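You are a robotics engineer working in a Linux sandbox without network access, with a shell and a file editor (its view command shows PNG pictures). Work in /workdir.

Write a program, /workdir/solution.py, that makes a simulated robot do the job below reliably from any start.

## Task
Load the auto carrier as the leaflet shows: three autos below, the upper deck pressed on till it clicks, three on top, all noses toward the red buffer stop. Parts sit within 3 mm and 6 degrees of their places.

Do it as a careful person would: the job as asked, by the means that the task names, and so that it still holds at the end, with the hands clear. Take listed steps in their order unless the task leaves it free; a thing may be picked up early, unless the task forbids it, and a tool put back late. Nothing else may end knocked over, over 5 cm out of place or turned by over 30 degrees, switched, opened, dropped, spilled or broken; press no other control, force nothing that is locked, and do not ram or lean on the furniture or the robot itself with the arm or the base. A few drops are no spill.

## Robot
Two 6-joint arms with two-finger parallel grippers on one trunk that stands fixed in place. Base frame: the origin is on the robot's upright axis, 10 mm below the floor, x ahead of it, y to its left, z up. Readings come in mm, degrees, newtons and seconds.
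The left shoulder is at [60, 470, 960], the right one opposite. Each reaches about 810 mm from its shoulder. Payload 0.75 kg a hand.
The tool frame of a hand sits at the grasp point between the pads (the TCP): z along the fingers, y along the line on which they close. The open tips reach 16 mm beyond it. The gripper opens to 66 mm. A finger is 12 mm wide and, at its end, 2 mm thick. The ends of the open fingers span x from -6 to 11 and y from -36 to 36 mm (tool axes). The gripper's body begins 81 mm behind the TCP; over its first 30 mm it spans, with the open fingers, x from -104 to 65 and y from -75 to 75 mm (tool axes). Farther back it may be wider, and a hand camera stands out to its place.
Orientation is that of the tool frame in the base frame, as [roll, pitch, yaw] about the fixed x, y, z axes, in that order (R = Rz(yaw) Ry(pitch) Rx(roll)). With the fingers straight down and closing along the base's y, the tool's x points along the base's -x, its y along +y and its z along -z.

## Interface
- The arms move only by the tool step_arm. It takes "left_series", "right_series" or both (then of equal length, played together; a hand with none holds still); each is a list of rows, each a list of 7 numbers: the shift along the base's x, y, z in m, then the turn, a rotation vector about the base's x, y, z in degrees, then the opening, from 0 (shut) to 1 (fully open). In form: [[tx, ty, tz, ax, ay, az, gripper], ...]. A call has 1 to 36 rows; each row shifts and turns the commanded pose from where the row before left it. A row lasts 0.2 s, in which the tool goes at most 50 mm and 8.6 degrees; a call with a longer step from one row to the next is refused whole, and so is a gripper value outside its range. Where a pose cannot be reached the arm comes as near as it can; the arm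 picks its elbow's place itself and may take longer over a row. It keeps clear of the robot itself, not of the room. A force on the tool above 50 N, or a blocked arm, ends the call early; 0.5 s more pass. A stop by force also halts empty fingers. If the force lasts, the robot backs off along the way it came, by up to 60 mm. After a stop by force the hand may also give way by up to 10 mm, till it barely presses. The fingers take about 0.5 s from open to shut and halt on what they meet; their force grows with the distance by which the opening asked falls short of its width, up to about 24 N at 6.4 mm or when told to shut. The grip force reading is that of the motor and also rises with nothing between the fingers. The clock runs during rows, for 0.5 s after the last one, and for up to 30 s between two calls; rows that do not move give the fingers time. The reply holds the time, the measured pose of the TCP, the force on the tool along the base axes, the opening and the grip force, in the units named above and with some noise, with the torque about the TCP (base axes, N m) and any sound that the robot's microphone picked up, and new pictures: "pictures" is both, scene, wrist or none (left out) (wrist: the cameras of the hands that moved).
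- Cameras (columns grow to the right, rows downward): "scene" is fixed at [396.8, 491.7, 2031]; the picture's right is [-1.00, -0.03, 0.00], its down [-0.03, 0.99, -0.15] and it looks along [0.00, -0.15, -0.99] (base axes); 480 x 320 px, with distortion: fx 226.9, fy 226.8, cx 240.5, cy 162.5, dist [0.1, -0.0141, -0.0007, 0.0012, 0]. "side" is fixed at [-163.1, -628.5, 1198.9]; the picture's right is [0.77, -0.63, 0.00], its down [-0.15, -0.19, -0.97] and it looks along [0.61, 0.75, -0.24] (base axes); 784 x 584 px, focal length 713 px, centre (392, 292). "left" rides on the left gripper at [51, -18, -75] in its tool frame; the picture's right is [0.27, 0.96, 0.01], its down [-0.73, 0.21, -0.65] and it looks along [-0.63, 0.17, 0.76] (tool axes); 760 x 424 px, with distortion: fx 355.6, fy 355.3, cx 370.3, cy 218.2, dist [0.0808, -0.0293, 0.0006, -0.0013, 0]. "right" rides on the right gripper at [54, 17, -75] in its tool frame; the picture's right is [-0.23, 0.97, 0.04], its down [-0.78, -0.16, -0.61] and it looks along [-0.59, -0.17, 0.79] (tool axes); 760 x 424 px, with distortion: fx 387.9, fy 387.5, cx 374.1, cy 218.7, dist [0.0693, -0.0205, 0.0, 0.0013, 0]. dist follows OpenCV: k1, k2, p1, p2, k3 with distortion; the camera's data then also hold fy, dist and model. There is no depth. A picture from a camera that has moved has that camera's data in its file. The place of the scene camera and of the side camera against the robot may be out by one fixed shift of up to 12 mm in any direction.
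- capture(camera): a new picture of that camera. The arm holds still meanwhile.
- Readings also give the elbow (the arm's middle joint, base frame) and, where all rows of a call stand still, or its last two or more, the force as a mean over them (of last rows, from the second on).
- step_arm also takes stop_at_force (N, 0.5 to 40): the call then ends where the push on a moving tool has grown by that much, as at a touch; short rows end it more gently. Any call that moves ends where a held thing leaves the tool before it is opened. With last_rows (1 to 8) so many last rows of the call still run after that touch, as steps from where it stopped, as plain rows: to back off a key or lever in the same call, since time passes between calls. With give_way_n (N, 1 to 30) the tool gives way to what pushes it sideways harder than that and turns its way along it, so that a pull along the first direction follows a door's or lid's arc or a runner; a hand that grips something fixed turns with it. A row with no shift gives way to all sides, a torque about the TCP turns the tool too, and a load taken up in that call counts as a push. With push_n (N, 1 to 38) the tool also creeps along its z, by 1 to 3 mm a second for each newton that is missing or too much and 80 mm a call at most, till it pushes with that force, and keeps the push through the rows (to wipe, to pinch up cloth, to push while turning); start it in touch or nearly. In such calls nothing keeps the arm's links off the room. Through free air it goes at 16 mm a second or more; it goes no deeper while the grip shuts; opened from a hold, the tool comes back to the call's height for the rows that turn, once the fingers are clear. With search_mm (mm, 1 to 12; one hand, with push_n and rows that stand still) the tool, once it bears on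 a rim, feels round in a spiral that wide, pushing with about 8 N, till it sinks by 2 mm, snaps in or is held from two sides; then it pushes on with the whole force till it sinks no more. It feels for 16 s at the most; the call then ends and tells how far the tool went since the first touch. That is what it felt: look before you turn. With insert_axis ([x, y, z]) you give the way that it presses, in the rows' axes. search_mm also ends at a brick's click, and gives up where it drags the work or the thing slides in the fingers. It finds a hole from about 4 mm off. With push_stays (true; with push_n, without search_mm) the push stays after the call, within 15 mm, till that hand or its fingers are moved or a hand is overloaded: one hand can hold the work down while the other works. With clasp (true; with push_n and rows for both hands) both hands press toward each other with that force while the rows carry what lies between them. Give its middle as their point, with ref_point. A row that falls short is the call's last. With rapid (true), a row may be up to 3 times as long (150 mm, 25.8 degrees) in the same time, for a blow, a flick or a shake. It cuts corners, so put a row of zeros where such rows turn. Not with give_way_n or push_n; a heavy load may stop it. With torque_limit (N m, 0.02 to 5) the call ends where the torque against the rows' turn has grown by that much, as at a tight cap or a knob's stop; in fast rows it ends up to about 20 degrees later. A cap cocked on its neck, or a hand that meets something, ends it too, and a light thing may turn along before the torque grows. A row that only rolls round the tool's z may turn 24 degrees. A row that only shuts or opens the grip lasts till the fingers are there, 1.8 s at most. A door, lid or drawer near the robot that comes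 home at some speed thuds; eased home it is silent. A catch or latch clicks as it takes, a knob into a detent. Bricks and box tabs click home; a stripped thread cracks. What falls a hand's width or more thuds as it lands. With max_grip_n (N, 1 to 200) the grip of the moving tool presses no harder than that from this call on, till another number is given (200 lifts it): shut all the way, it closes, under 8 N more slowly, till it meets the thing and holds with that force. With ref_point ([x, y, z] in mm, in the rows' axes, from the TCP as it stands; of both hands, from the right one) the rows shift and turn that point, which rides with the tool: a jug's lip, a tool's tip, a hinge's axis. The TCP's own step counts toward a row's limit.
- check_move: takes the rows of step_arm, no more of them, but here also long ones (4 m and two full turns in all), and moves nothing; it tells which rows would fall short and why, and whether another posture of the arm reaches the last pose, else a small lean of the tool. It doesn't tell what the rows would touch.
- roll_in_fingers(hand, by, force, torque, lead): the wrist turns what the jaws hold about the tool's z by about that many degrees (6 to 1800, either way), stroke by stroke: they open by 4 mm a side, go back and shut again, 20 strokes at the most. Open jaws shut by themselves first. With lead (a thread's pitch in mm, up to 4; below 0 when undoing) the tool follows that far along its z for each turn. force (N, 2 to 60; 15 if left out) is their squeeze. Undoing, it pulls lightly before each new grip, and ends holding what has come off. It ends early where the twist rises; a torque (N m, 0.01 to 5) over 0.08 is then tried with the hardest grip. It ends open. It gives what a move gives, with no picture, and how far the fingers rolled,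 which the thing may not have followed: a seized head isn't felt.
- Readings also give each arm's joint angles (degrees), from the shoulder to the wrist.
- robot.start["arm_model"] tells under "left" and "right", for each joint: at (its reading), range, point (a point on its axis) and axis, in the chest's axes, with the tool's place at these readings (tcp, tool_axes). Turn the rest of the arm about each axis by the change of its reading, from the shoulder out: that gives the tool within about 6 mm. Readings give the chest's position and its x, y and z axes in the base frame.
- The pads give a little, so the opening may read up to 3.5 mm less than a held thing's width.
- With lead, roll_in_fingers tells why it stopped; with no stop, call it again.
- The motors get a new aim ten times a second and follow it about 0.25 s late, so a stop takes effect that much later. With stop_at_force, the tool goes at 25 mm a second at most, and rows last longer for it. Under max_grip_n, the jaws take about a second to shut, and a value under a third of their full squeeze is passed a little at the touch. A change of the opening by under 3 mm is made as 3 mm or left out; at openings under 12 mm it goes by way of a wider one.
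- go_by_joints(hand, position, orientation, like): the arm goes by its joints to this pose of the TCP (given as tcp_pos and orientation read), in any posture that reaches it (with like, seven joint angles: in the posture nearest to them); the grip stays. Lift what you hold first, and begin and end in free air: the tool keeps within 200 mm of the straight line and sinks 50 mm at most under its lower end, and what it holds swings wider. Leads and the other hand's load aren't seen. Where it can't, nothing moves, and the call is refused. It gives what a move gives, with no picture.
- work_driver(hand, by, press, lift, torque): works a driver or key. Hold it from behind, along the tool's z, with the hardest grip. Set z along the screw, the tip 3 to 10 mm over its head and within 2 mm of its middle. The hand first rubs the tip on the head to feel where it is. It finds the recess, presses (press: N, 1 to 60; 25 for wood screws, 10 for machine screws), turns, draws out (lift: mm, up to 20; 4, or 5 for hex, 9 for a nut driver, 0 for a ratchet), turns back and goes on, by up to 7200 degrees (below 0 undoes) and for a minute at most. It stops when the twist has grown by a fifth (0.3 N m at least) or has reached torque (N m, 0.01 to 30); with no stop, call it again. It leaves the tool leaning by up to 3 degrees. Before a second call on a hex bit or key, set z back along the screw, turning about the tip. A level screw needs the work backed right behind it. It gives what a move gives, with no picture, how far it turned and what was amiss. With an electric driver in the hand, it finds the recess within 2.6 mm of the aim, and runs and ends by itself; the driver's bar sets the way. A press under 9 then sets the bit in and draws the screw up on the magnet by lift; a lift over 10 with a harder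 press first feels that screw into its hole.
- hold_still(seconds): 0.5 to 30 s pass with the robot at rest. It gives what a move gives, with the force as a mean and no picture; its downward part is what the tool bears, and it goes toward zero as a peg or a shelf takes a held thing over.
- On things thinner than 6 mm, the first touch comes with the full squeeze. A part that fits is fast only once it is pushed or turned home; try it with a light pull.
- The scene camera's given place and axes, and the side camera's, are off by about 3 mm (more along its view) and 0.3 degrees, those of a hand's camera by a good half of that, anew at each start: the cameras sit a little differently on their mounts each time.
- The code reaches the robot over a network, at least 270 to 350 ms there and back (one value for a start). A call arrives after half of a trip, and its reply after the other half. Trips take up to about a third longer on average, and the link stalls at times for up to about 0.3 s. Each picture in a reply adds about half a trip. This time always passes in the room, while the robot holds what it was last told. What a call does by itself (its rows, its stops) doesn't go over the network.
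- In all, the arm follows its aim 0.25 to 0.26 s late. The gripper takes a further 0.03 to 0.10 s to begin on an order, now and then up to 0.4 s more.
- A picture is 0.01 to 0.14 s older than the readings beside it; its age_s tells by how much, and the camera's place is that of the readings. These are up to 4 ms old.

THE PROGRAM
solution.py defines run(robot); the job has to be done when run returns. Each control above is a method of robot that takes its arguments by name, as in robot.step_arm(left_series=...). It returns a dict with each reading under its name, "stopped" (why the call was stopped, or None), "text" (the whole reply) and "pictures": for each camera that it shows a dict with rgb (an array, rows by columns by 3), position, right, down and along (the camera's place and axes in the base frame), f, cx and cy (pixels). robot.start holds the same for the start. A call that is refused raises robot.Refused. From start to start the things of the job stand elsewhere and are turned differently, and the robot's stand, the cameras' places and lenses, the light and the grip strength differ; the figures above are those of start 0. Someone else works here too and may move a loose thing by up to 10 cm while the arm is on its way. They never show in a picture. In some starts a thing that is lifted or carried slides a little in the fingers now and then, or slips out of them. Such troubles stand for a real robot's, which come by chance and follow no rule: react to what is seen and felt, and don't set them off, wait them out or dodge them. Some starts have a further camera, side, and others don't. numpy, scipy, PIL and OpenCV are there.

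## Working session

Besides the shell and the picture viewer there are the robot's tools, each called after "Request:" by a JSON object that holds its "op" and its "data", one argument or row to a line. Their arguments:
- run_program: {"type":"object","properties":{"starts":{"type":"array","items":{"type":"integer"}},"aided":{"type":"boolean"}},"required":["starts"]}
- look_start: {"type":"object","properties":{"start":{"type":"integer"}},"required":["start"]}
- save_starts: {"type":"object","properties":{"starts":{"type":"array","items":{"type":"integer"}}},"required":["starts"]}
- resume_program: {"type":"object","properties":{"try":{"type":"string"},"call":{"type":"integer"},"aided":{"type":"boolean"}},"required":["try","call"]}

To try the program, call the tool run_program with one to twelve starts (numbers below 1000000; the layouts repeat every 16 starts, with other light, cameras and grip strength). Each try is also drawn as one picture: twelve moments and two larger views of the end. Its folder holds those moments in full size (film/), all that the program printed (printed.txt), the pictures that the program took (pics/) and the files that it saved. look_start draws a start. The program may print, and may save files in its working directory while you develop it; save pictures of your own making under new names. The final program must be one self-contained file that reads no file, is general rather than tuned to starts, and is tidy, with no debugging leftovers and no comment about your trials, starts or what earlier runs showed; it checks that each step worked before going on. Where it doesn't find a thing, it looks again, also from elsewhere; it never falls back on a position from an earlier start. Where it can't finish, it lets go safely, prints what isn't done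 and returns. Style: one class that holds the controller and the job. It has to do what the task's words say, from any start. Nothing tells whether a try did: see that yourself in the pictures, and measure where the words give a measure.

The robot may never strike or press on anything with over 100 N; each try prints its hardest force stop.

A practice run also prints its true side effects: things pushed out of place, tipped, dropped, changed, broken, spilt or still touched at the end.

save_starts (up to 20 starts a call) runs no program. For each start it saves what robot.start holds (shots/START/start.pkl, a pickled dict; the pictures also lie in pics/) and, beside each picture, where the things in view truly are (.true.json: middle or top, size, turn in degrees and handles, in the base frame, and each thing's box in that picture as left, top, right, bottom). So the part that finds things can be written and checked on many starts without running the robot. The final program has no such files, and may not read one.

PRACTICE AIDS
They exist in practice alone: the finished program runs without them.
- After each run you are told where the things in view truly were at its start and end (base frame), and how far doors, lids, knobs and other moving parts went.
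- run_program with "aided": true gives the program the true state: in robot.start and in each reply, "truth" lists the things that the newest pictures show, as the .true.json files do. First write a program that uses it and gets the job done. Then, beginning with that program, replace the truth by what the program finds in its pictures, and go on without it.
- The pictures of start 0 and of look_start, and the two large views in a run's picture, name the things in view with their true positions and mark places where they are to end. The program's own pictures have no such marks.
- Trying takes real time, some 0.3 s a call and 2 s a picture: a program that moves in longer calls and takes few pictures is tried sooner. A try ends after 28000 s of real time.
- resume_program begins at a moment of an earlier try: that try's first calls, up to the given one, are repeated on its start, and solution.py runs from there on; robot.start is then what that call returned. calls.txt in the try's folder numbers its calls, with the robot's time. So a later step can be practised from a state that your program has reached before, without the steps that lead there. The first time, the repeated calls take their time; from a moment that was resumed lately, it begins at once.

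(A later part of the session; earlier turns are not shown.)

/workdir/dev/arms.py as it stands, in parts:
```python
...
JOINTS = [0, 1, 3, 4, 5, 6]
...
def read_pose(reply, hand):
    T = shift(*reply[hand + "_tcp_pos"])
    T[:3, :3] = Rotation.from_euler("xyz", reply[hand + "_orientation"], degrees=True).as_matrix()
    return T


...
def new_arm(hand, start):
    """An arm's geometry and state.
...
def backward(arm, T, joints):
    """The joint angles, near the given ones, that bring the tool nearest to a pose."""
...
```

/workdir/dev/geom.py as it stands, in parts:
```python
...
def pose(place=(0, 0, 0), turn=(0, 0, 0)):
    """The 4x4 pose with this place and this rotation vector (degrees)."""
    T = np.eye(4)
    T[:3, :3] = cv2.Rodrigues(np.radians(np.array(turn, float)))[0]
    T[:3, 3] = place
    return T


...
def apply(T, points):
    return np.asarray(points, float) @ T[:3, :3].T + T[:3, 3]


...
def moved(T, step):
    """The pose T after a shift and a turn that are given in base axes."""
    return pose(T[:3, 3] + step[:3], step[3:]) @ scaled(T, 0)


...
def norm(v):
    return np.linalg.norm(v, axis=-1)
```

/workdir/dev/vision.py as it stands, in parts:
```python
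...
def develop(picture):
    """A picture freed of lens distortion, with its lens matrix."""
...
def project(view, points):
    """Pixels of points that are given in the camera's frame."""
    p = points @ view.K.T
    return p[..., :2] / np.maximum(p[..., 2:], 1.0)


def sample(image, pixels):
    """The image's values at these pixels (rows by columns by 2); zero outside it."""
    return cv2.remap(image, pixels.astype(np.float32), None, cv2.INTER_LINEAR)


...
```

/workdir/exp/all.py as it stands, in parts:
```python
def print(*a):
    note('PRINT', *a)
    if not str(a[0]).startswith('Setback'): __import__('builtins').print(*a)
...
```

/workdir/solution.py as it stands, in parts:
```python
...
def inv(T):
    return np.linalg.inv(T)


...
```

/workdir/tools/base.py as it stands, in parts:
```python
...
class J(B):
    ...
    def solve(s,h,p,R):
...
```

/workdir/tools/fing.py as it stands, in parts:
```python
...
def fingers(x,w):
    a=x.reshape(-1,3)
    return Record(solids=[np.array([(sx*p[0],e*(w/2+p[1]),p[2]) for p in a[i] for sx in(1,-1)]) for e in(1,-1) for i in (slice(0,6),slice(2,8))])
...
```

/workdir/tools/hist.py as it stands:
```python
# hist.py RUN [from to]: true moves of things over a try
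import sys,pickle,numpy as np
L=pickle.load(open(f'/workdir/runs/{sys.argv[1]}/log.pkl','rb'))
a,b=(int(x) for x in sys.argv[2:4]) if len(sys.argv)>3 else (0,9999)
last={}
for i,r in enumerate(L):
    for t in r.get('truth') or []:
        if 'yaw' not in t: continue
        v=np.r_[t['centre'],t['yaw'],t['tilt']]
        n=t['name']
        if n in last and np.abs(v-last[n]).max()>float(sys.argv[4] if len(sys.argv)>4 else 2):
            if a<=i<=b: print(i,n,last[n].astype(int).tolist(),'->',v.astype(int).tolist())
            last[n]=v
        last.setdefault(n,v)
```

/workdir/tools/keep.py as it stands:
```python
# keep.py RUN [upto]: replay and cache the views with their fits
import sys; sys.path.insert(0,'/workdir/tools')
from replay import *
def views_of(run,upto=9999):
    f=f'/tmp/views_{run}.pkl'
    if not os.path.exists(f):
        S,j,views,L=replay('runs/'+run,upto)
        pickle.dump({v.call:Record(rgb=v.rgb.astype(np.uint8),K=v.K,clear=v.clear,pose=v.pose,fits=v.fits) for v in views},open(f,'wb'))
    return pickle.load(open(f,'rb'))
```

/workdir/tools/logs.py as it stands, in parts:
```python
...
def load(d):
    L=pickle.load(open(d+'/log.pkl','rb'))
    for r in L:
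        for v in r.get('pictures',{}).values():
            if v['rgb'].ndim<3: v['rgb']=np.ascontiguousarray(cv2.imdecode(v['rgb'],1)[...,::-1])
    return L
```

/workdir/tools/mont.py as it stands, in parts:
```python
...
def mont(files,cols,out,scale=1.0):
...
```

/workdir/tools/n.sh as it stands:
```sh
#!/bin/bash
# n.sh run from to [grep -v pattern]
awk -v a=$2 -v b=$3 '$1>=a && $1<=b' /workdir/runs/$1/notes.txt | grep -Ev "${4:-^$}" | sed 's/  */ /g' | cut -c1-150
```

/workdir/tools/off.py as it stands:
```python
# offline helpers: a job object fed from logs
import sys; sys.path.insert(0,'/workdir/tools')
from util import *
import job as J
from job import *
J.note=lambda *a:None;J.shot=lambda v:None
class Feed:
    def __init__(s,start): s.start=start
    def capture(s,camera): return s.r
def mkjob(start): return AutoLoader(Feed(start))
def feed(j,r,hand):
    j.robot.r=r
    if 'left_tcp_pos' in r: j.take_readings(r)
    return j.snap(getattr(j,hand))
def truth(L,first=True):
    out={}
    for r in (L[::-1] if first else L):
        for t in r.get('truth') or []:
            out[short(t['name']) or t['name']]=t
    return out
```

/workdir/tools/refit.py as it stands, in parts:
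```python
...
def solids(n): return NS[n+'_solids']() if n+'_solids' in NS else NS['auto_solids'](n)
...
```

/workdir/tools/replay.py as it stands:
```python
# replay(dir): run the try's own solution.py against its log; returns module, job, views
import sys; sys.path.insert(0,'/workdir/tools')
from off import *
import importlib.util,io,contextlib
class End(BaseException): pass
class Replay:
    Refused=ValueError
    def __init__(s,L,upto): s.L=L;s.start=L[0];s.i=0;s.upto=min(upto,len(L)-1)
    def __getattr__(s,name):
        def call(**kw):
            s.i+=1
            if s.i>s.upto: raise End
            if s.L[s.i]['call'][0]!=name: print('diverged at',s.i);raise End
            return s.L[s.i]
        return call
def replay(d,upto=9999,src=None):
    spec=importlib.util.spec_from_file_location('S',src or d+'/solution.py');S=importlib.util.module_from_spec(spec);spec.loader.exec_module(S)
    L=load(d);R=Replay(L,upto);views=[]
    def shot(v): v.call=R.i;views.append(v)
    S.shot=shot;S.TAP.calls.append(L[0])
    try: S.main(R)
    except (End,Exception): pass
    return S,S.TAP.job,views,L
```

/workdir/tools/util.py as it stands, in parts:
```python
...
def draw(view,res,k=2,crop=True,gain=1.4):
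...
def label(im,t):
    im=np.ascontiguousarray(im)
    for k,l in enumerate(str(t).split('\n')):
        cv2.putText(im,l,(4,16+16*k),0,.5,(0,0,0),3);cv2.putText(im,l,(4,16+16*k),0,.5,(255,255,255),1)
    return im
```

```bash
cd /workdir && tools/n.sh 016_start35 28 68; python3 tools/hist.py 016_start35 0 260 1.5 | grep -v "teal\|yellow\|deck"
```

```text
28 see deck 3 0.66 0.84 154 [-2.69 -3.16 4.61 -1.45 1.61 -0.72]
28 see red 8 0.42 0.15 142 [ 49. -31.47 -1.2 12.23 -6.34 172.22]
28 see white 2 0.74 0.79 301 [ 0.48 -0.88 -0.07 -2.86 -2.28 0.14]
28 see teal 10 0.61 0.68 286 [ 0.57 0.61 0.49 3.84 -2.7 -0.81]
28 see orange 2 0.76 0.62 322 [-0.33 1.5 -3.34 1.65 1.5 0.26]
28 see yellow 10 0.46 0.59 112 [-0.4 -0.82 1.37 -0.2 -0.39 -0.33]
28 see blue 2 0.82 0.74 122 [ 0.21 0.32 0.62 4.19 -1.98 -0.4 ]
28 survey [-0. 0.58 -0.51 -0.12 -1.36 -1.09] [ 0.37 0.57 0.69 -0.04 0.03 0. ] 1.00 790.49
28 redness 71 0.95
28 redness 26 0.28
28 see carrier 1 0.60 0.76 367 [ 0.2 0.07 0.3 0.48 -0.81 0.16]
28 see carrier 1 0.58 0.73 396 [ 0.17 -0.1 -0.16 0.1 0.22 -0.2 ]
28 see carrier 1 0.58 0.80 416 [-0.38 0.64 0.41 1.25 -5.18 0. ]
28 see carrier 1 0.57 0.68 411 [ 0.17 0. 0.48 0.07 -1.32 0.23]
28 see red 1 0.22 0.27 58 [-2.62 2.66 2.55 0.22 1.68 3.26]
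28 pick left red 4.42 roll 4.00 0 [0. 0.27 6.91] lean -14.96 35
29 drive right 23 [ 290. -320. 1056.] err [-0.26 3.16 3.42 0.51 -0.86 0.69]
30 drive left 15 [483.74 5.5 861.84] err [-0.35 3.01 -3.05 0.23 0.44 0.14]
31 see red 6 0.61 0.66 249 [-11.68 -1.95 0.36 -0.44 0.86 0.08]
32 drive left 2 [472.4 3.91 840.21] err [ -2.01 1.99 -12.38 0.93 0.67 -0.1 ]
33 see red 4 0.59 0.56 251 [ 1.07 -1.12 -2.47 -0.7 -2.69 -0.43]
34 drive left 1 [471.92 3.94 822.29] err [-0.46 0.59 -0.26 -0.08 0.04 0.01]
35 drive left 1 [471.92 3.94 816.29] err [ 0.45 -0.4 6.1 -0.4 -0.34 -0. ]
36 drive left 1 [471.92 3.94 816.29] err [ 3.41 -3.15 11.62 -0.96 -0.97 -0.05]
36 SETBACK something holds the left hand back
36 PRINT Setback: something holds the left hand back.
36 pick left red 3.60 roll 2.00 0 [0. 0.14 6.72] lean -14.99 35
37 drive left 1 [475.33 0.79 857.91] err [ 0.01 -0.28 -8.49 0.39 0.49 0.15]
38 drive left 3 [472.31 4.04 861.12] err [-2.98 -1.26 -2.61 0.02 0.1 -0.3 ]
39 see red 6 0.58 0.64 255 [-0.4 0.94 1.92 1.2 0.32 0.07]
40 drive left 2 [472.66 3.97 839.25] err [ 2.26 -1.55 16.2 -0.78 -1.24 -0.34]
41 see red 6 0.59 0.69 242 [-0.78 1.14 1.47 0.94 1.24 0.06]
42 drive left 3 [472.98 3.95 824.14] err [-0.72 0.07 -2.34 0.11 0.45 0.59]
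43 drive left 1 [472.98 3.95 818.14] err [ 1.4 -2.13 3.01 -0.35 -0.17 0.33]
44 drive left 1 [472.98 3.95 818.14] err [ 0.89 -1.43 2.82 -0.18 -0.02 0.3 ]
45 drive left 1 [472.98 3.95 818.14] err [-0.43 -0.21 -0.25 0.08 0.15 0.17]
46 gripped 20.40 21.80 [0.05 0.14 6.47]
47 drive left 14 [494.02 356.43 875.83] err [-1.84 0.83 -8.11 0.18 0.54 0.19]
48 hold 19 0.58 0.60 121 [ 0.86 -0.18 1.55 0.62 -1.09 0.88]
48 see carrier 1 0.69 0.75 227 [ 0.51 0.69 -0.03 0.4 -2.22 0.42]
49 drive left 3 [494.11 357.11 857.3 ] err [ 2.14 2.66 4.63 -0.13 -0.68 0.32]
50 drive left 1 [494.11 357.11 851.3 ] err [-0.53 1.09 -0.63 0.06 -0.13 0.31]
51 drive left 1 [494.11 357.11 851.3 ] err [-1.84 1.38 -1.4 0.14 0.38 0.09]
52 drive left 1 [494.11 357.11 851.3 ] err [-0.92 -0.23 0.39 -0.21 0.1 -0.17]
53 drive left 1 [494.11 357.11 851.3 ] err [-0.62 0.08 0.38 -0.09 0.03 -0.14]
54 hold 19 0.55 0.57 117 [ 0.37 -0.18 -0.2 -0.32 -0.16 -0.24]
54 see carrier 1 0.65 0.68 236 [ 0.38 -0.31 -0.15 0.24 -1.2 0.25]
54 miss [ 0.05 -0.6 7.55 0.06 -0.22 7.49]
55 drive left 2 [494.43 357.06 845.47] err [ 2.92 0.48 3.05 -0.22 -0.31 -0.16]
55 miss [0.45 3.2 4. 0.45 3.28 3.82]
56 drive left 1 [494.43 357.06 851.47] err [ 0.51 0.98 -3.61 0.01 0.44 -0.03]
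57 drive left 1 [494.43 357.06 851.47] err [ 0.51 0.99 -3.61 0.11 0.47 -0.03]
58 drive left 1 [494.43 357.06 851.47] err [ 0.41 1.09 -3.51 0.11 0.47 -0.03]
59 drive left 1 [494.43 357.06 851.47] err [ 0.41 1.09 -3.51 0.11 0.47 -0.03]
60 drive left 1 [494.43 357.06 851.47] err [-0.28 1.09 -2. 0.11 0.47 -0.03]
61 hold 19 0.58 0.57 121 [ 0.03 -0.31 0.81 -0.51 -1.42 -0.54]
61 see carrier 1 0.61 0.69 214 [ 0.41 0.02 0.04 0.17 -0.71 0.17]
61 miss [-0.89 -0.46 5.88 -0.88 -0.09 5.15]
62 drive left 2 [494.87 356.8 845.02] err [ 0.57 1.62 2.04 -0.25 -0.12 0.11]
62 miss [-1.31 1.22 3.08 -1.31 1.14 2.92]
65 drive left 4 [495.84 358.22 879.14] err [-4.36 1.38 -3.55 0.2 0.45 0.1 ]
66 drive left 1 [491.48 359.59 896.6 ] err [-1.89 0.48 0.52 -0.01 0.1 0.37]
67 see red 13 0.62 0.69 247 [-7.07 -0.35 2.61 4.14 -8.45 -0.98]
67 see carrier 3 0.61 0.72 392 [-5.16 -0.51 0.3 0.1 -0.35 2.16]
67 seated? red [ 0.73 2.7 -0.13 10.18 1.25 -2.96] 5.40
67 pick left red 0.25 roll 0.00 0 [0. 0. 5.03] lean -0.00 35
68 drive left 31 [488.49 353.08 894.91] err [ 3.55 -0.98 2.22 -0.28 -0.86 -0.27]
46 red model coupe [480, 1, 807, -75, 0] -> [478, 1, 808, -75, 0]
47 red model coupe [478, 1, 808, -75, 0] -> [498, 353, 860, -75, 1]
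49 red model coupe [498, 353, 860, -75, 1] -> [501, 356, 854, -75, 3]
50 red model coupe [501, 356, 854, -75, 3] -> [499, 354, 843, -75, 3]
51 red model coupe [499, 354, 843, -75, 3] -> [497, 354, 842, -75, 2]
52 red model coupe [497, 354, 842, -75, 2] -> [498, 353, 844, -76, 2]
55 red model coupe [498, 353, 844, -76, 2] -> [502, 354, 841, -75, 3]
56 red model coupe [502, 354, 841, -75, 3] -> [499, 354, 840, -75, 3]
63 red model coupe [499, 354, 840, -75, 3] -> [500, 355, 839, -75, 5]
64 auto carrier [518, 285, 813, -75, 0] -> [514, 285, 813, -73, 0]
64 red model coupe [500, 355, 839, -75, 5] -> [494, 353, 838, -76, 8]
65 red model coupe [494, 353, 838, -76, 8] -> [493, 353, 838, -75, 10]
75 red model coupe [493, 353, 838, -75, 10] -> [491, 353, 838, -73, 12]
76 red model coupe [491, 353, 838, -73, 12] -> [490, 352, 863, -72, 4]
78 red model coupe [490, 352, 863, -72, 4] -> [494, 352, 851, -74, 3]
79 red model coupe [494, 352, 851, -74, 3] -> [494, 352, 846, -74, 3]
81 red model coupe [494, 352, 846, -74, 3] -> [495, 353, 842, -74, 3]
83 red model coupe [495, 353, 842, -74, 3] -> [492, 354, 836, -73, 0]
125 auto carrier [514, 285, 813, -73, 0] -> [510, 284, 813, -73, 0]
125 red model coupe [492, 354, 836, -73, 0] -> [488, 353, 836, -73, 0]
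145 auto carrier [510, 284, 813, -73, 0] -> [513, 284, 813, -73, 0]
145 red model coupe [488, 353, 836, -73, 0] -> [491, 353, 836, -73, 0]
162 auto carrier [513, 284, 813, -73, 0] -> [515, 285, 813, -72, 0]
162 red model coupe [491, 353, 836, -73, 0] -> [493, 353, 836, -72, 0]
```

```bash
cd /workdir && tools/n.sh 016_start35 243 253;  tools/n.sh 016_start39 140 160; export OMP_NUM_THREADS=1 OPENBLAS_NUM_THREADS=1; rm -f view/a.png; (python3 -c "
import sys; sys.path.insert(0,'tools')
from keep import *
views_of('016_start39',300)" & python3 -c "
import sys; sys.path.insert(0,'tools')
from keep import *
views_of('016_start35',260)"; wait); python3 - <<'E'
import sys; sys.path.insert(0,'tools')
from keep import *
V=views_of('016_start35');W=views_of('016_start39')
mont([label(draw(X[c],X[c].fits,1,False),c) for X,c in ((V,246),(V,252),(W,147),(W,287))],2,'view/a.png',1)
E
```

```text
243 drive right 4 [397.02 -76.11 900.68] err [-1.98 -2.28 0.93 0.12 -0.07 -0.15]
244 drive right 20 [ 290. -320. 1056.] err [ 0.24 0.91 4.29 0.55 0.76 -0.06]
245 drive left 20 [564.61 323.63 892.48] err [ 3.21 0.76 1.55 -0.17 -0.19 0.48]
246 hold 1 0.84 0.52 293 [-0.44 1.97 -0.22 5.84 0.32 0.48]
246 see carrier 1 0.53 0.45 82 [-0.17 0.31 0.19 -0.48 0.79 0.02]
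246 SETBACK the carrier is not where it was
246 PRINT Setback: the carrier is not where it was.
247 drive left 8 [609.49 330.78 980.48] err [-0.72 1.81 -1.45 -0.1 0.12 -0.06]
249 drive left 16 [454.04 201.6 987.07] err [ 2.75 -1.44 -4.23 -0.29 0.22 0.38]
250 see carrier 15 0.61 0.74 196 new
251 drive left 17 [565.96 322.44 884.37] err [-0.69 1.26 -0.94 0.25 -0.02 -0.5 ]
252 hold 1 0.85 0.51 297 [-0.05 0.04 0.01 0.04 0.1 0.01]
252 see carrier 1 0.52 0.42 37 [-0.82 0.71 -1.6 1.41 -2.14 -0.37]
252 SETBACK the carrier is not where it was
252 PRINT Setback: the carrier is not where it was.
253 drive left 7 [609.1 329.83 981.28] err [-2.62 0.56 1.01 -0.09 -0.14 -0.13]
140 gripped 20.90 22.02 [-0. 0. 5.97]
141 drive left 30 [422.48 286.53 877.35] err [ 2.19 0.23 0.47 -0.03 -0.22 0.2 ]
142 hold 1 0.77 0.72 136 [ 0.31 -0.17 0.63 -0.02 0. -0.22]
142 see carrier 1 0.42 0.68 94 [ 2.23 -0.39 -0.11 1.23 -2.81 0.26]
143 drive left 3 [422.22 285.77 860.01] err [ 0.85 1.44 1.59 0.02 -0.01 -0.1 ]
144 drive left 1 [422.22 285.77 854.01] err [-0.36 1.36 -0.32 -0.01 0.08 -0.08]
145 drive left 1 [422.22 285.77 854.01] err [-1.36 1.47 -1.91 0.32 0.32 -0.06]
146 drive left 1 [422.22 285.77 854.01] err [-0.68 0.36 -1.12 0.13 0.25 0.04]
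147 hold 1 0.72 0.70 124 [-0.03 -0.11 0.2 -0.34 0.2 -0.08]
147 see carrier 1 0.37 0.65 54 [ 0.88 0.02 -0.85 0.87 -2.4 0.19]
147 SETBACK the carrier is not where it was
147 PRINT Setback: the carrier is not where it was.
148 drive left 7 [342.45 230.31 986.56] err [-0.83 1.73 -4.22 0.48 0.45 0.06]
150 drive left 15 [433.73 119.86 986.56] err [-1.59 0.84 0.71 0.12 0.06 -0.5 ]
151 see carrier 15 0.68 0.81 313 new
152 drive left 14 [422.38 286.68 876.82] err [ 3.56 -1.86 1.94 -0.32 -0.7 0.43]
153 hold 1 0.73 0.71 138 [ 0.08 0.09 -1.14 -0.32 0.88 0.11]
153 see carrier 1 0.51 0.70 96 [ 0.72 -0.26 -0.73 1.37 -2.98 0.27]
154 drive left 3 [421.86 285.58 860.64] err [ 0.69 0.64 0.94 0.05 -0.17 0.02]
155 drive left 1 [421.86 285.58 854.64] err [ 0.07 0.55 -0.37 0.14 -0.13 0.11]
156 hold 1 0.71 0.68 134 [-0.03 -0.07 0.03 -0.05 0.24 0.03]
156 see carrier 1 0.33 0.66 49 [ 0.93 -0.24 -1.08 0.81 -2.44 0.16]
156 SETBACK the carrier is not where it was
156 PRINT Setback: the carrier is not where it was.
157 drive left 7 [341.62 230.21 987.34] err [-0.73 1.5 -4.67 0.26 0.43 0.05]
159 drive left 15 [432.89 119.76 987.34] err [-1.5 0.17 0.17 -0.11 0.24 -0.59]
160 see carrier 15 0.66 0.79 314 new
diverged at 152
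diverged at 199Traceback (most recent call last):
  File "<stdin>", line 4, in <module>
KeyError: 246
```

```bash
cd /workdir && export OMP_NUM_THREADS=1 OPENBLAS_NUM_THREADS=1 && cat tools/lag.py tools/logs.py; cat > tools/jt.py <<'E'
# joint-level view of commands and readings
import sys; sys.path.insert(0,'/workdir/tools')
from off import *
def series(run,hand):
    L=pickle.load(open(f'runs/{run}/log.pkl','rb'))
    arm=new_arm(hand,L[0]); C=read_pose(L[0],hand); C0=C.copy()
    C[:3,:3]=np.diag([-1,1,-1.]); C[2,3]+=8
    out=[];qc=np.array(L[0][hand+'_joint angles'])[JOINTS]
    for i,r in enumerate(L[1:],1):
        n,kw=r['call']
        if n!='step_arm' or hand+'_series' not in kw: continue
        path=[]
        for row in kw[hand+'_series']:
            C=moved(C,np.r_[np.array(row[:3])*1000,row[3:6]]); qc=backward(arm,C,qc); path.append(qc)
        q=backward(arm,read_pose(r,hand),np.array(r[hand+'_joint angles'])[JOINTS])
        out.append(Record(i=i,qc=qc,q=q,path=np.array(path),C=C.copy(),T=read_pose(r,hand),f=np.array(r[hand+'_ft_force']),t=r['time_s'],kw=kw,stopped=r['stopped'],w=r[hand+'_gripper_width']))
        if r['stopped'] or 'push_n' in kw: break
    return arm,out
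if __name__=='__main__':
    arm,S=series(sys.argv[1],sys.argv[2]);a,b=int(sys.argv[3]),int(sys.argv[4])
    for p,s in zip(S,S[1:]):
        if a<=s.i<=b: print(s.i,len(s.path),'dcmd',s.qc-p.qc,'dq',s.q-p.q,'lag',s.qc-s.q,'f',s.f)
E
python3 tools/jt.py 016_start35 left 30 66 | sed 's/  */ /g'
```

```text
import sys; sys.path.insert(0,'/workdir/tools')
from off import *
def lags(d):
    L=pickle.load(open(d+'/log.pkl','rb'));out=[]
    A={h:new_arm(h,L[0]) for h in('left','right')}
    for h,a in A.items():
        a.joints=backward(a,read_pose(L[0],h),a.home);a.command=shift(*a.command[:3,3]+(0,0,8))@turn(y=180);a.qc=backward(a,a.command,a.joints)
    for i,r in enumerate(L):
        if not i or r['call'][0]!='step_arm': continue
        kw=r['call'][1]
        for h,a in A.items():
            rows=kw.get(h+'_series')
            if not rows: continue
            for row in rows: a.command=moved(a.command,np.r_[np.array(row[:3])*1000,row[3:6]])
            q=backward(a,read_pose(r,h),np.array(r[h+'_joint angles'])[JOINTS]);qc=backward(a,a.command,q)
            out.append(Record(i=i,h=h,q=q,qc=qc,dq=q-a.joints,dc=qc-a.qc,n=len(rows),f=r[h+'_ft_force'],stopped=r['stopped'],arm=a,cmd=a.command));a.joints,a.qc=q,qc
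            if r['stopped']: a.command=read_pose(r,h);a.qc=q
    return out
if __name__=='__main__':
    for o in lags('runs/'+sys.argv[1]):
        if any(int(a)<=o.i<=int(b) for a,b in zip(sys.argv[2::2],sys.argv[3::2])):
            f=lambda v:' '.join('%5.2f'%x if abs(x)<9.9 else '%5.0f'%x for x in v)
            print(o.i,o.h[0],'dc',f(o.dc),'| dq',f(o.dq),'| lag',f(o.qc-o.q))
import pickle,cv2,numpy as np
def load(d):
    L=pickle.load(open(d+'/log.pkl','rb'))
    for r in L:
        for v in r.get('pictures',{}).values():
            if v['rgb'].ndim<3: v['rgb']=np.ascontiguousarray(cv2.imdecode(v['rgb'],1)[...,::-1])
    return L
30 16 dcmd [ 10.17 66.92 -50.09 3.94 -31.43 -45.57] dq [ 10.21 67.4 -50.64 4.04 -30.67 -45.17] lag [ 0.32 -1.37 0.3 -0.12 -0.66 0.19] f [-9.7 12. -0.4]
32 3 dcmd [ 1.08 -1.07 5.85 0.18 -5.11 0.86] dq [ 1.1 0.27 5.57 -0.06 -5.17 0.6 ] lag [ 0.3 -2.7 0.59 0.12 -0.6 0.45] f [ 15. -15.9 -3.3]
34 2 dcmd [-0.03 -0.57 2.42 0.16 -3.68 -0.94] dq [-0. -0.71 2.72 0.2 -3.91 -0.36] lag [ 0.27 -2.56 0.28 0.08 -0.38 -0.14] f [ 14.1 -15.8 -3.3]
35 2 dcmd [-0.04 0.67 -0.66 -0.18 -0.68 0.34] dq [ 0.02 -0.07 0.16 -0.05 -0.58 -0.02] lag [ 0.21 -1.82 -0.53 -0.05 -0.48 0.22] f [ 0.5 -0.2 -1.5]
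36 2 dcmd [-0. 0.8 -1.04 -0.02 0.28 0.19] dq [-0.01 0.01 -0.94 -0.08 0.09 -0.04] lag [ 0.22 -1.03 -0.63 0.01 -0.29 0.44] f [-9.6 11.6 0. ]
37 2 dcmd [-0.02 -2.42 -2.29 -0.21 4.01 0.6 ] dq [ 0. -0.73 -2.9 -0.11 4.23 0.49] lag [ 0.2 -2.72 -0.03 -0.1 -0.52 0.56] f [ 5.3 -5.4 -4.8]
38 4 dcmd [-0.62 -0.2 -1.5 2.01 3.8 -1.06] dq [-0.36 -0.47 -1.07 2.01 3.36 -0.86] lag [-0.06 -2.45 -0.46 -0.09 -0.08 0.36] f [ 3.8 -3.2 -3.6]
40 3 dcmd [-0.31 1.78 1.15 -0.18 -2.01 -0.23] dq [-0.2 0.28 0.24 -0.46 -1.49 -0.29] lag [-0.17 -0.94 0.44 0.19 -0.6 0.42] f [-3.2 3.2 2.2]
42 4 dcmd [ 0.1 2.95 0.02 0.63 -1.35 0.47] dq [-0.05 3.12 0.24 0.52 -1.24 0.69] lag [-0.02 -1.11 0.22 0.3 -0.71 0.19] f [-12.6 14.3 1.3]
43 2 dcmd [ 0. 0.22 0.48 -0.18 -0.86 -0.79] dq [ 0.02 0.27 -0.29 -0.05 -0.71 -0.31] lag [-0.04 -1.16 0.99 0.17 -0.86 -0.29] f [-0.9 -0.8 3.7]
44 2 dcmd [-0.05 -0.44 0.36 0.03 -0.08 -0.16] dq [-0.01 -0.03 0.06 -0.01 0.19 -0.02] lag [-0.08 -1.57 1.29 0.21 -1.13 -0.42] f [-1.8 1.6 1.7]
45 2 dcmd [ 0.01 -0.11 0.35 0. -0.13 -0.04] dq [ 0.02 -0.03 0.6 -0.02 -0.25 -0.13] lag [-0.08 -1.65 1.04 0.23 -1.01 -0.33] f [ 4.3 -6. 1.6]
46 6 dcmd [-0. -0. 0. 0. -0. -0.] dq [-0.02 -0. 0.45 0.23 -0.24 -0.36] lag [-0.06 -1.65 0.59 -0. -0.78 0.04] f [ 5.2 -6.3 0.3]
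47 15 dcmd [-37.62 -35.39 52.97 9.66 -11.06 -44.92] dq [-37.59 -35.34 53.89 9.65 -12.15 -44.96] lag [-0.1 -1.7 -0.33 0.01 0.31 0.08] f [10.4 -1.8 -4.4]
49 4 dcmd [ 0.52 1.08 1.69 -0.86 -3.99 -0.66] dq [ 0.19 -0.05 1.51 -0.95 -3.74 -0.46] lag [ 0.24 -0.57 -0.15 0.11 0.06 -0.12] f [1.6 0.3 3.9]
50 2 dcmd [ 0.23 1.1 0.34 0.22 -0.92 -0.27] dq [ 0.32 1.07 0.72 0.12 -1.27 -0.03] lag [ 0.15 -0.54 -0.54 0.21 0.41 -0.35] f [-2.8 1.7 2. ]
51 2 dcmd [-0. 0.07 -0.35 -0. 0.2 -0.04] dq [-0.03 0.14 -0.12 -0.06 0.55 -0.11] lag [ 0.18 -0.61 -0.77 0.27 0.07 -0.29] f [-8.1 1.9 1.7]
52 2 dcmd [ 0.07 -0.33 -0.14 0.08 -0.11 0. ] dq [ 0.04 -0.12 -0.13 0.46 -0. -0.49] lag [ 0.21 -0.82 -0.78 -0.11 -0.04 0.21] f [-2.4 -1.4 -1.7]
53 2 dcmd [-0.04 0.4 -0.06 -0.2 -0.04 0.53] dq [ 0.01 0. -0.02 -0.18 -0.06 0.13] lag [ 0.16 -0.42 -0.82 -0.14 -0.02 0.61] f [-6.3 1.3 0.3]
55 3 dcmd [ 0.19 0.48 0.85 -0.1 -1.51 0.27] dq [-0.03 0.52 -0.03 0. -1.19 -0.01] lag [ 0.38 -0.47 0.07 -0.24 -0.33 0.89] f [ 0.4 -0.4 3.1]
56 2 dcmd [ 0.02 -1.09 -0.3 -0.25 1. 0.34] dq [ 0.05 0.03 -0.02 -0.37 0.7 0.56] lag [ 0.35 -1.59 -0.21 -0.12 -0.03 0.67] f [ 6.5 -0.1 -2.9]
57 2 dcmd [ 0.03 -0.14 0.12 -0.02 -0.1 0.07] dq [ 0.04 0.01 -0.04 -0.15 0.04 0.14] lag [ 0.34 -1.75 -0.06 0.01 -0.17 0.6 ] f [ 5.8 0. -4.3]
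58 2 dcmd [ 0.02 -0.14 0.15 0.11 -0.03 0.02] dq [-0.01 -0.03 0.02 0. 0.01 -0.01] lag [ 0.38 -1.86 0.07 0.12 -0.2 0.63] f [ 5.9 0.7 -5.6]
59 2 dcmd [ 0.02 -0.16 0.13 0.02 -0.03 0.01] dq [-0. 0. -0. 0. 0. -0.] lag [ 0.39 -2.02 0.21 0.14 -0.23 0.63] f [ 6.8 -0.2 -4. ]
60 2 dcmd [ 0.02 -0.13 0.12 0.02 -0.03 0.01] dq [ 0.02 -0.27 0.1 -0.04 0.16 0.08] lag [ 0.39 -1.89 0.23 0.2 -0.41 0.56] f [ 8.9 -1.2 -3.7]
62 3 dcmd [ 0.82 0.95 0.37 -2.28 -1.34 2.53] dq [ 0.6 0.02 0.46 -1.8 -1.48 2.17] lag [ 0.61 -0.96 0.14 -0.28 -0.27 0.92] f [5. 0.6 2.5]
63 2 dcmd [-0.5 -0.49 -0.14 0.41 0.18 -0.69] dq [ 0.05 -0.03 0.08 -0.18 -0.13 0.16] lag [ 0.06 -1.43 -0.09 0.3 0.04 0.07] f [ 5.7 -0.9 -2.6]
64 3 dcmd [-0. 0. -0. 0. 0. -0.] dq [-0.05 0.02 -0.06 0.25 -0.02 -0.1 ] lag [ 0.1 -1.44 -0.02 0.05 0.06 0.17] f [ 6.6 -1.1 -2.1]
65 5 dcmd [ 0.02 -3.54 -2.06 -1.01 4.95 1.85] dq [-0.02 -3.43 -0.96 -1.14 4.74 1.58] lag [ 0.14 -1.56 -1.12 0.18 0.27 0.44] f [ 1.1 1.1 -5.3]
66 2 dcmd [-0.03 -1.99 -1.27 -0.64 3.18 0.95] dq [-0. -2.28 -1.16 -0.59 3.4 1.27] lag [ 0.11 -1.27 -1.24 0.13 0.04 0.11] f [ 2. 0.3 -5.1]
```

```bash
cd /workdir && export OMP_NUM_THREADS=1 OPENBLAS_NUM_THREADS=1 && cat tools/fing.py | head -30; ls shots | wc -l; rm -f view/a.png; python3 - <<'E'
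import sys; sys.path.insert(0,'tools')
from off import *
ims=[]
for run in ('016_start35','016_start42','016_start36'):
    L=load('runs/'+run)[:130]
    for h in ('left','right'):
        arm=new_arm(h,L[0]);w=66;P=[]
        for r in L:
            w=r.get(h+'_gripper_width',w)
            if h in r['pictures'] and w>65: P.append(develop(r['pictures'][h]))
        v=P[0];v.rgb=np.mean([p.rgb for p in P],0)
        k=3;im=cv2.resize((255*(v.rgb[...,::-1]/255)**.6).astype(np.uint8),None,fx=k,fy=k,interpolation=cv2.INTER_CUBIC)
        px=(project(v,apply(inv(arm.mount),np.vstack(fingers(66).solids[::2])))+.5)*k-.5
        for p in px: cv2.circle(im,tuple(int(round(x)) for x in p),2,(0,255,0),-1)
        for side in (-1,1):
            c=((project(v,apply(inv(arm.mount),(0,side*33,5)))+.5)*k).astype(int)
            ims.append(label(im[c[1]-150:c[1]+150,c[0]-170:c[0]+170],f'{run[-2:]} {h} {len(P)}'))
mont(ims,4,'view/a.png')
E
```

```text
import sys,time,json,os; sys.path[:0]=['tools','dev']
from mk2 import *
from base import rpy
from scipy.optimize import minimize
def toolT(r,h):
    T=np.eye(4);T[:3,:3]=rpy(r[h+'_orientation']);T[:3,3]=r[h+'_tcp_pos'];return T
O=[]
for s in range(32):
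    st=pickle.load(open(f'shots/{s}/start.pkl','rb'))
    for h in('left','right'):
        v=develop(st['pictures'][h]);O.append(dict(v=v,T=inv(cam_pose(st['pictures'][h]))@toolT(st,h),w=st[h+'_gripper_width']))
for r in load('runs/003_start0'):
    for h in('left','right'):
        if h in r['pictures'] and h+'_tcp_pos' in r and r[h+'_gripper_width']<60:
            O.append(dict(v=develop(r['pictures'][h]),T=inv(cam_pose(r['pictures'][h]))@toolT(r,h),w=r[h+'_gripper_width']))
def fingers(x,w):
    a=x.reshape(-1,3)
    return Record(solids=[np.array([(sx*p[0],e*(w/2+p[1]),p[2]) for p in a[i] for sx in(1,-1)]) for e in(1,-1) for i in (slice(0,6),slice(2,8))])
x0=np.array([6,0,16, 6,2,16, 25,0,-45, 25,8,-45, 10,18,-25, 10,34,-50, 15,0,-81,15,30,-81.])
if __name__=='__main__':
    for o in O:
        g=cv2.GaussianBlur(o['v'].rgb.max(2),(0,0),1);m=outline(o['v'],fingers(x0,o['w']),o['T'])>0
        th=np.sqrt(np.percentile(g[m],60)*np.median(g[~m]));d=(g<th)
        o['gain']=cv2.resize(np.where(d,1,-.6).astype(np.float32)*o['v'].clear,None,fx=.5,fy=.5,interpolation=cv2.INTER_AREA)
        K=o['v'].K.copy();K[:2]*=.5;K[:2,2]-=.25;o['h']=Record(K=K,clear=o['gain'])
    def cost(x): return -np.mean([(o['gain']*outline(o['h'],fingers(x,o['w']),o['T'])).sum() for o in O[::1]])
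    x=x0.copy();c=cost(x)
    for st in(3,3,2,2,1,1,.5,.5):
        for i in range(len(x)):
            if i in(2,5,20,23): continue
32
```

View /workdir/view/a.png

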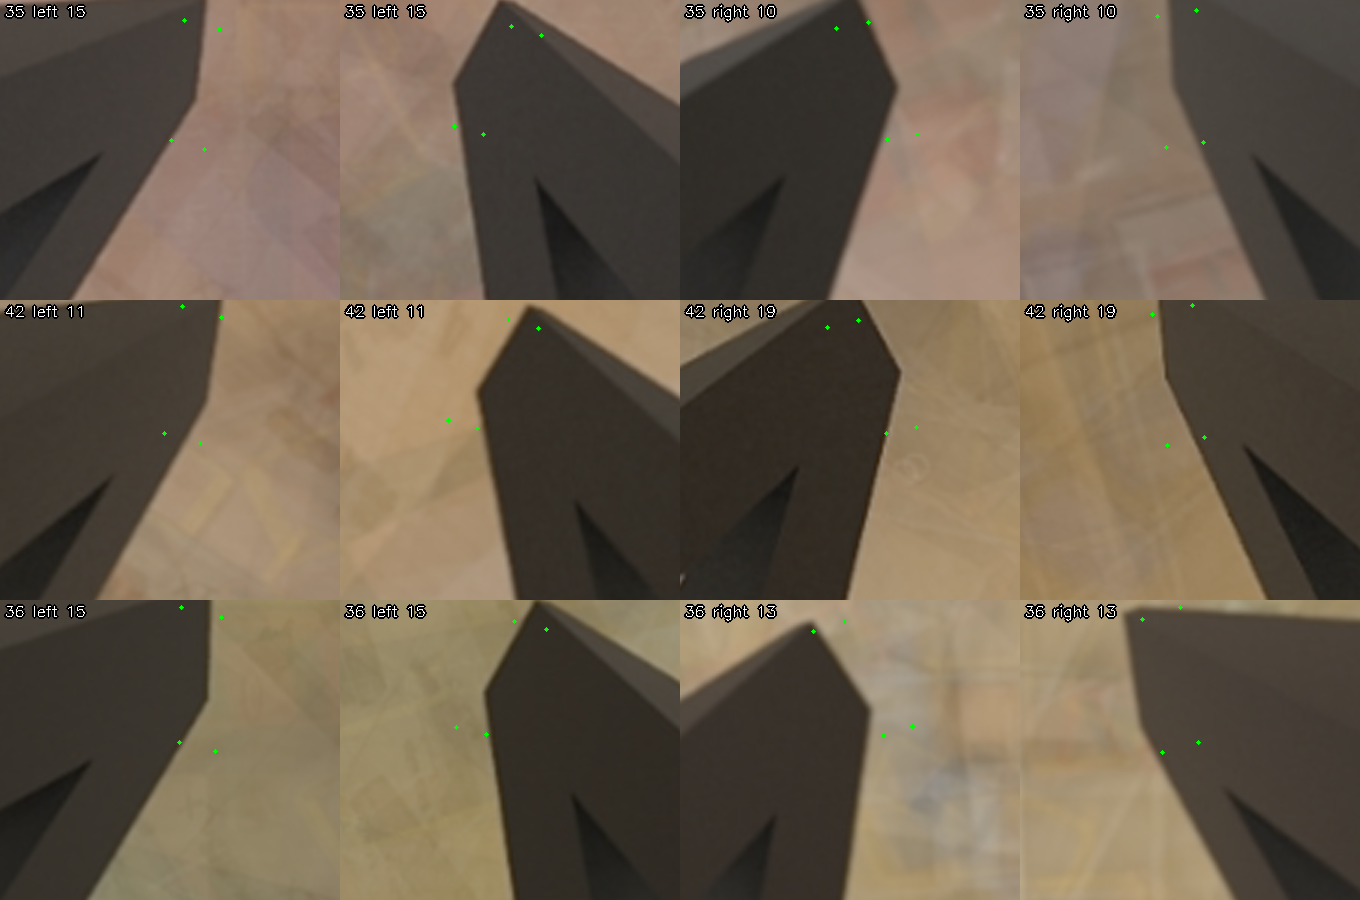

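```bash
cd /workdir && export OMP_NUM_THREADS=1 OPENBLAS_NUM_THREADS=1 && cat > tools/fing2.py <<'E'
import sys; sys.path.insert(0,'/workdir/tools')
from off import *
from scipy.optimize import least_squares
def poly(g,w,side):
    a,y0,zt,b,yb,b2,yb2,a2=g
    return np.array([(-b2,side*(w/2+yb2),zt-18),(-a2,side*(w/2+y0),zt),(a,side*(w/2+y0),zt),(b,side*(w/2+yb),zt-18)])
g0=np.array([4.5,0,18.5,10,0.3,10,.3,4.5])
def segs(px,n=14):
    t=np.linspace(.15,.85,n)[:,None];P=[];N=[]
    for a,b in zip(px,px[1:]):
        d=(b-a)/norm(b-a);P.append(a+t*(b-a));N.append(np.tile([-d[1],d[0]],(n,1)))
    return np.array(P),np.array(N)
def extract(v,mount,w):
    g=cv2.GaussianBlur(v.rgb.max(2),(0,0),.7);out=[]
    for side in(1,-1):
        P,N=segs(project(v,apply(inv(mount),poly(g0,w,side))));N=N*side
        p,n=P.reshape(-1,2),N.reshape(-1,2)
        sh=np.array(list(product(range(-22,23),repeat=2)),float)
        sc=np.clip(np.log(sample(g,p+sh[:,None]+2*n)+8)-np.log(sample(g,p+sh[:,None]-2*n)+8),-.3,.3).mean(1)
        s=sh[sc.argmax()];st=np.arange(-3,3.1,.25)
        ln=(p+s)[:,None]+st[:,None]*n[:,None]
        d=np.maximum(sample(g,ln+.7*n[:,None])-sample(g,ln-.7*n[:,None]),0)**4
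        o=(d@st)/(d.sum(1)+1e-9)
        out.append(((p+s+o[:,None]*n).reshape(3,-1,2),sc.max()))
    return out
O=[]
for s in range(32):
    st=pickle.load(open(f'shots/{s}/start.pkl','rb'))
    for h in('left','right'):
        v=develop(st['pictures'][h]);a=new_arm(h,st);e=extract(v,a.mount,66)
        if min(x[1] for x in e)>.27: O.append(Record(K=v.K,mount=a.mount,w=66,e=[x[0] for x in e],n=(s,h)))
print(len(O))
def res(o,g,m):
    r=[]
    for side,E in zip((1,-1),o.e):
        P,N=segs(project(o,apply(inv(o.mount@pose(m[:3],m[3:])),poly(g,o.w,side))))
        r.append(((E-P)*N).sum(-1).ravel())
    return np.r_[np.concatenate(r)/.6,m/[1.5,1.5,2,.18,.18,.18]]
g=g0.copy();M=np.zeros((len(O),6))
for it in range(6):
    H=np.zeros((8,8));b=np.zeros(8);keep=[]
    for o,m in zip(O,M):
        x=np.r_[g,m];f=lambda x:res(o,x[:8],x[8:]);r=f(x);Jm=np.array([(f(x+1e-3*e)-r)/1e-3 for e in np.eye(14)]).T
        w=1/(1+r**2);w[-6:]=1
        A=Jm.T@(Jm*w[:,None]);c=-Jm.T@(r*w);Ai=inv(A[8:,8:]);H+=A[:8,:8]-A[:8,8:]@Ai@A[8:,:8];b+=c[:8]-A[:8,8:]@Ai@c[8:];keep.append((Ai,A[8:,:8],c[8:]))
    H+=np.eye(8)*.3;dg=np.linalg.solve(H,b-.3*(g-g0));g+=dg
    for m,(Ai,B,c) in zip(M,keep): m+=Ai@(c-B@dg)
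print(g,np.sqrt(np.diag(inv(H))));print(M.mean(0),M.std(0));print(np.median([np.median(np.abs(res(o,g,m)[:-6]))*.6 for o,m in zip(O,M)]))
for h in('left','right'): print(h,np.mean([m for o,m in zip(O,M) if o.n[1]==h],0))
print(np.sqrt(np.diag(keep[0][0])))
pickle.dump({o.n:m for o,m in zip(O,M)},open('tools/mounts.pkl','wb'))
E
python3 tools/fing2.py
```

```text
0
[ 4.5  0.  18.5 10.   0.3 10.   0.3  4.5] [1.83 1.83 1.83 1.83 1.83 1.83 1.83 1.83]
[nan nan nan nan nan nan] [nan nan nan nan nan nan]
nan
left nan
right nan/workdir/tools/fing2.py:48: RuntimeWarning: Mean of empty slice.
  print(g,np.sqrt(np.diag(inv(H))));print(M.mean(0),M.std(0));print(np.median([np.median(np.abs(res(o,g,m)[:-6]))*.6 for o,m in zip(O,M)]))
numpy/_core/_methods.py:136: RuntimeWarning: invalid value encountered in divide
  ret = um.true_divide(
numpy/_core/_methods.py:222: RuntimeWarning: Degrees of freedom <= 0 for slice
  ret = _var(a, axis=axis, dtype=dtype, out=out, ddof=ddof,
numpy/_core/_methods.py:180: RuntimeWarning: invalid value encountered in divide
  arrmean = um.true_divide(arrmean, div, out=arrmean,
numpy/_core/_methods.py:211: RuntimeWarning: invalid value encountered in divide
  ret = um.true_divide(
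numpy/_core/fromnumeric.py:3860: RuntimeWarning: Mean of empty slice.
  return _methods._mean(a, axis=axis, dtype=dtype,
numpy/_core/_methods.py:144: RuntimeWarning: invalid value encountered in scalar divide
  ret = ret.dtype.type(ret / rcount)
Traceback (most recent call last):
  File "/workdir/tools/fing2.py", line 50, in <module>
    print(np.sqrt(np.diag(keep[0][0])))
                          ~~~~^^^
IndexError: list index out of range
```

```bash
cd /workdir && export OMP_NUM_THREADS=1 OPENBLAS_NUM_THREADS=1 && sed -n '1,/^O=\[\]/p' tools/fing2.py > /tmp/f.py && cat >> /tmp/f.py <<'E'
ims=[]
for s in range(3):
    st=pickle.load(open(f'shots/{s}/start.pkl','rb'))
    for h in('left','right'):
        v=develop(st['pictures'][h]);a=new_arm(h,st);e=extract(v,a.mount,66);print([x[1] for x in e])
        im=v.rgb[...,::-1].astype(np.uint8).copy()
        for x in e:
            for p in x[0].reshape(-1,2): cv2.circle(im,tuple(int(round(q)) for q in p),0,(0,255,0),-1)
        ims.append(im[40:300,150:620])
mont(ims,3,'view/a.png')
E
rm -f view/a.png; python3 /tmp/f.py
```

```text
[np.float32(0.051033553), np.float32(0.115285195)]
[np.float32(0.07288717), np.float32(0.10112401)]
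[np.float32(0.048970193), np.float32(0.12660149)]
[np.float32(0.095565215), np.float32(0.044211898)]
[np.float32(0.02941253), np.float32(0.10520751)]
[np.float32(0.04157388), np.float32(0.08181931)]
```

View /workdir/view/a.png

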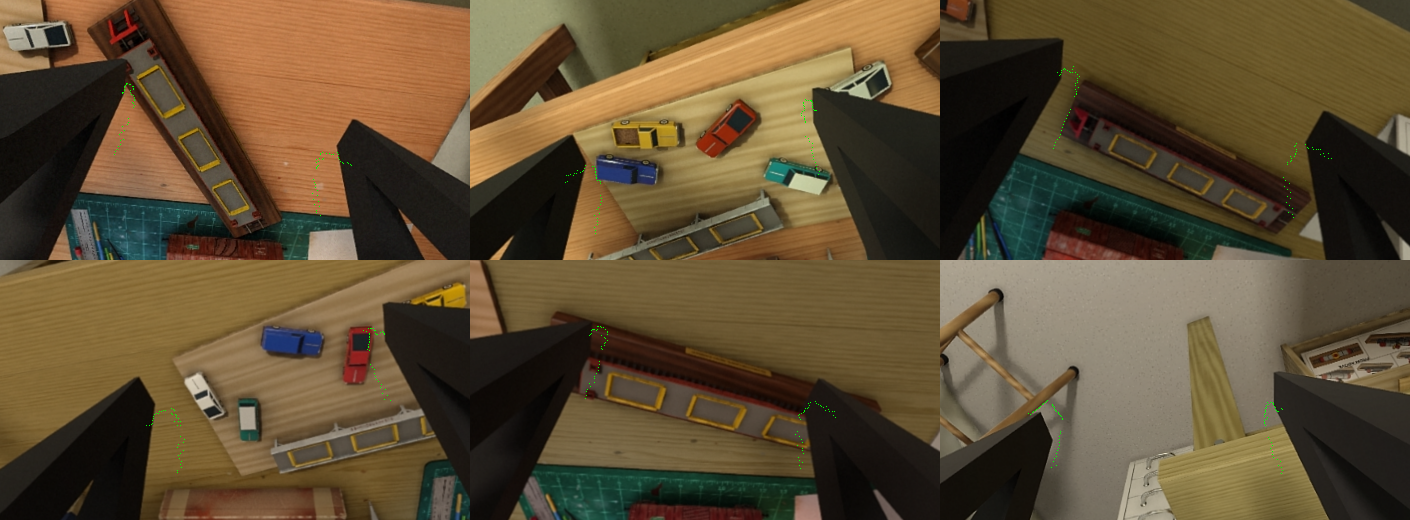

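```bash
cd /workdir && export OMP_NUM_THREADS=1 OPENBLAS_NUM_THREADS=1 && sed -i 's/N=N\*side/N=-N*side/; s/>.27:/>.22:/; s/g0=np.array(\[4.5,0,18.5,10,0.3,10,.3,4.5\])/g0=np.array([6,0,17,12,0.3,9,.3,3.])/' tools/fing2.py && python3 tools/fing2.py 2>&1 | tail -8
```

```text
64
[ 8.11  0.13 16.47 11.2  10.28  7.98  1.44  2.16] [0.42 0.32 0.85 0.43 0.58 0.5  0.31 0.51]
[ 0.27  0.12  0.19  0.   -0.01  0.1 ] [1.06 1.01 2.54 0.05 0.07 0.29]
0.1294404901987117
left [ 0.72  0.19 -1.39 -0.    0.01  0.03]
right [-0.17  0.05  1.77  0.01 -0.02  0.16]
[0.33 0.3  0.11 0.17 0.16 0.06]
```

```bash
cd /workdir && export OMP_NUM_THREADS=1 OPENBLAS_NUM_THREADS=1 && rm -f view/a.png; python3 - <<'E'
import sys; sys.path.insert(0,'tools')
from off import *
ims=[]
L=load('runs/016_start39')
for h,lo,hi in (('left',65,70),('left',19,22),('right',65,70),('right',19,40)):
    w=66;P=[]
    for r in L:
        w=r.get(h+'_gripper_width',w)
        if h in r['pictures'] and lo<w<hi: P.append(develop(r['pictures'][h]).rgb.astype(np.uint8))
    m=np.mean(P,0)
    im=np.clip(255*(m[...,::-1]/130)**.7,0,255).astype(np.uint8)
    ims.append(cv2.resize(im[60:330,120:640],None,fx=1.5,fy=1.5,interpolation=cv2.INTER_CUBIC))
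mont(ims,2,'view/a.png')
E
```

```text
(no output)
```

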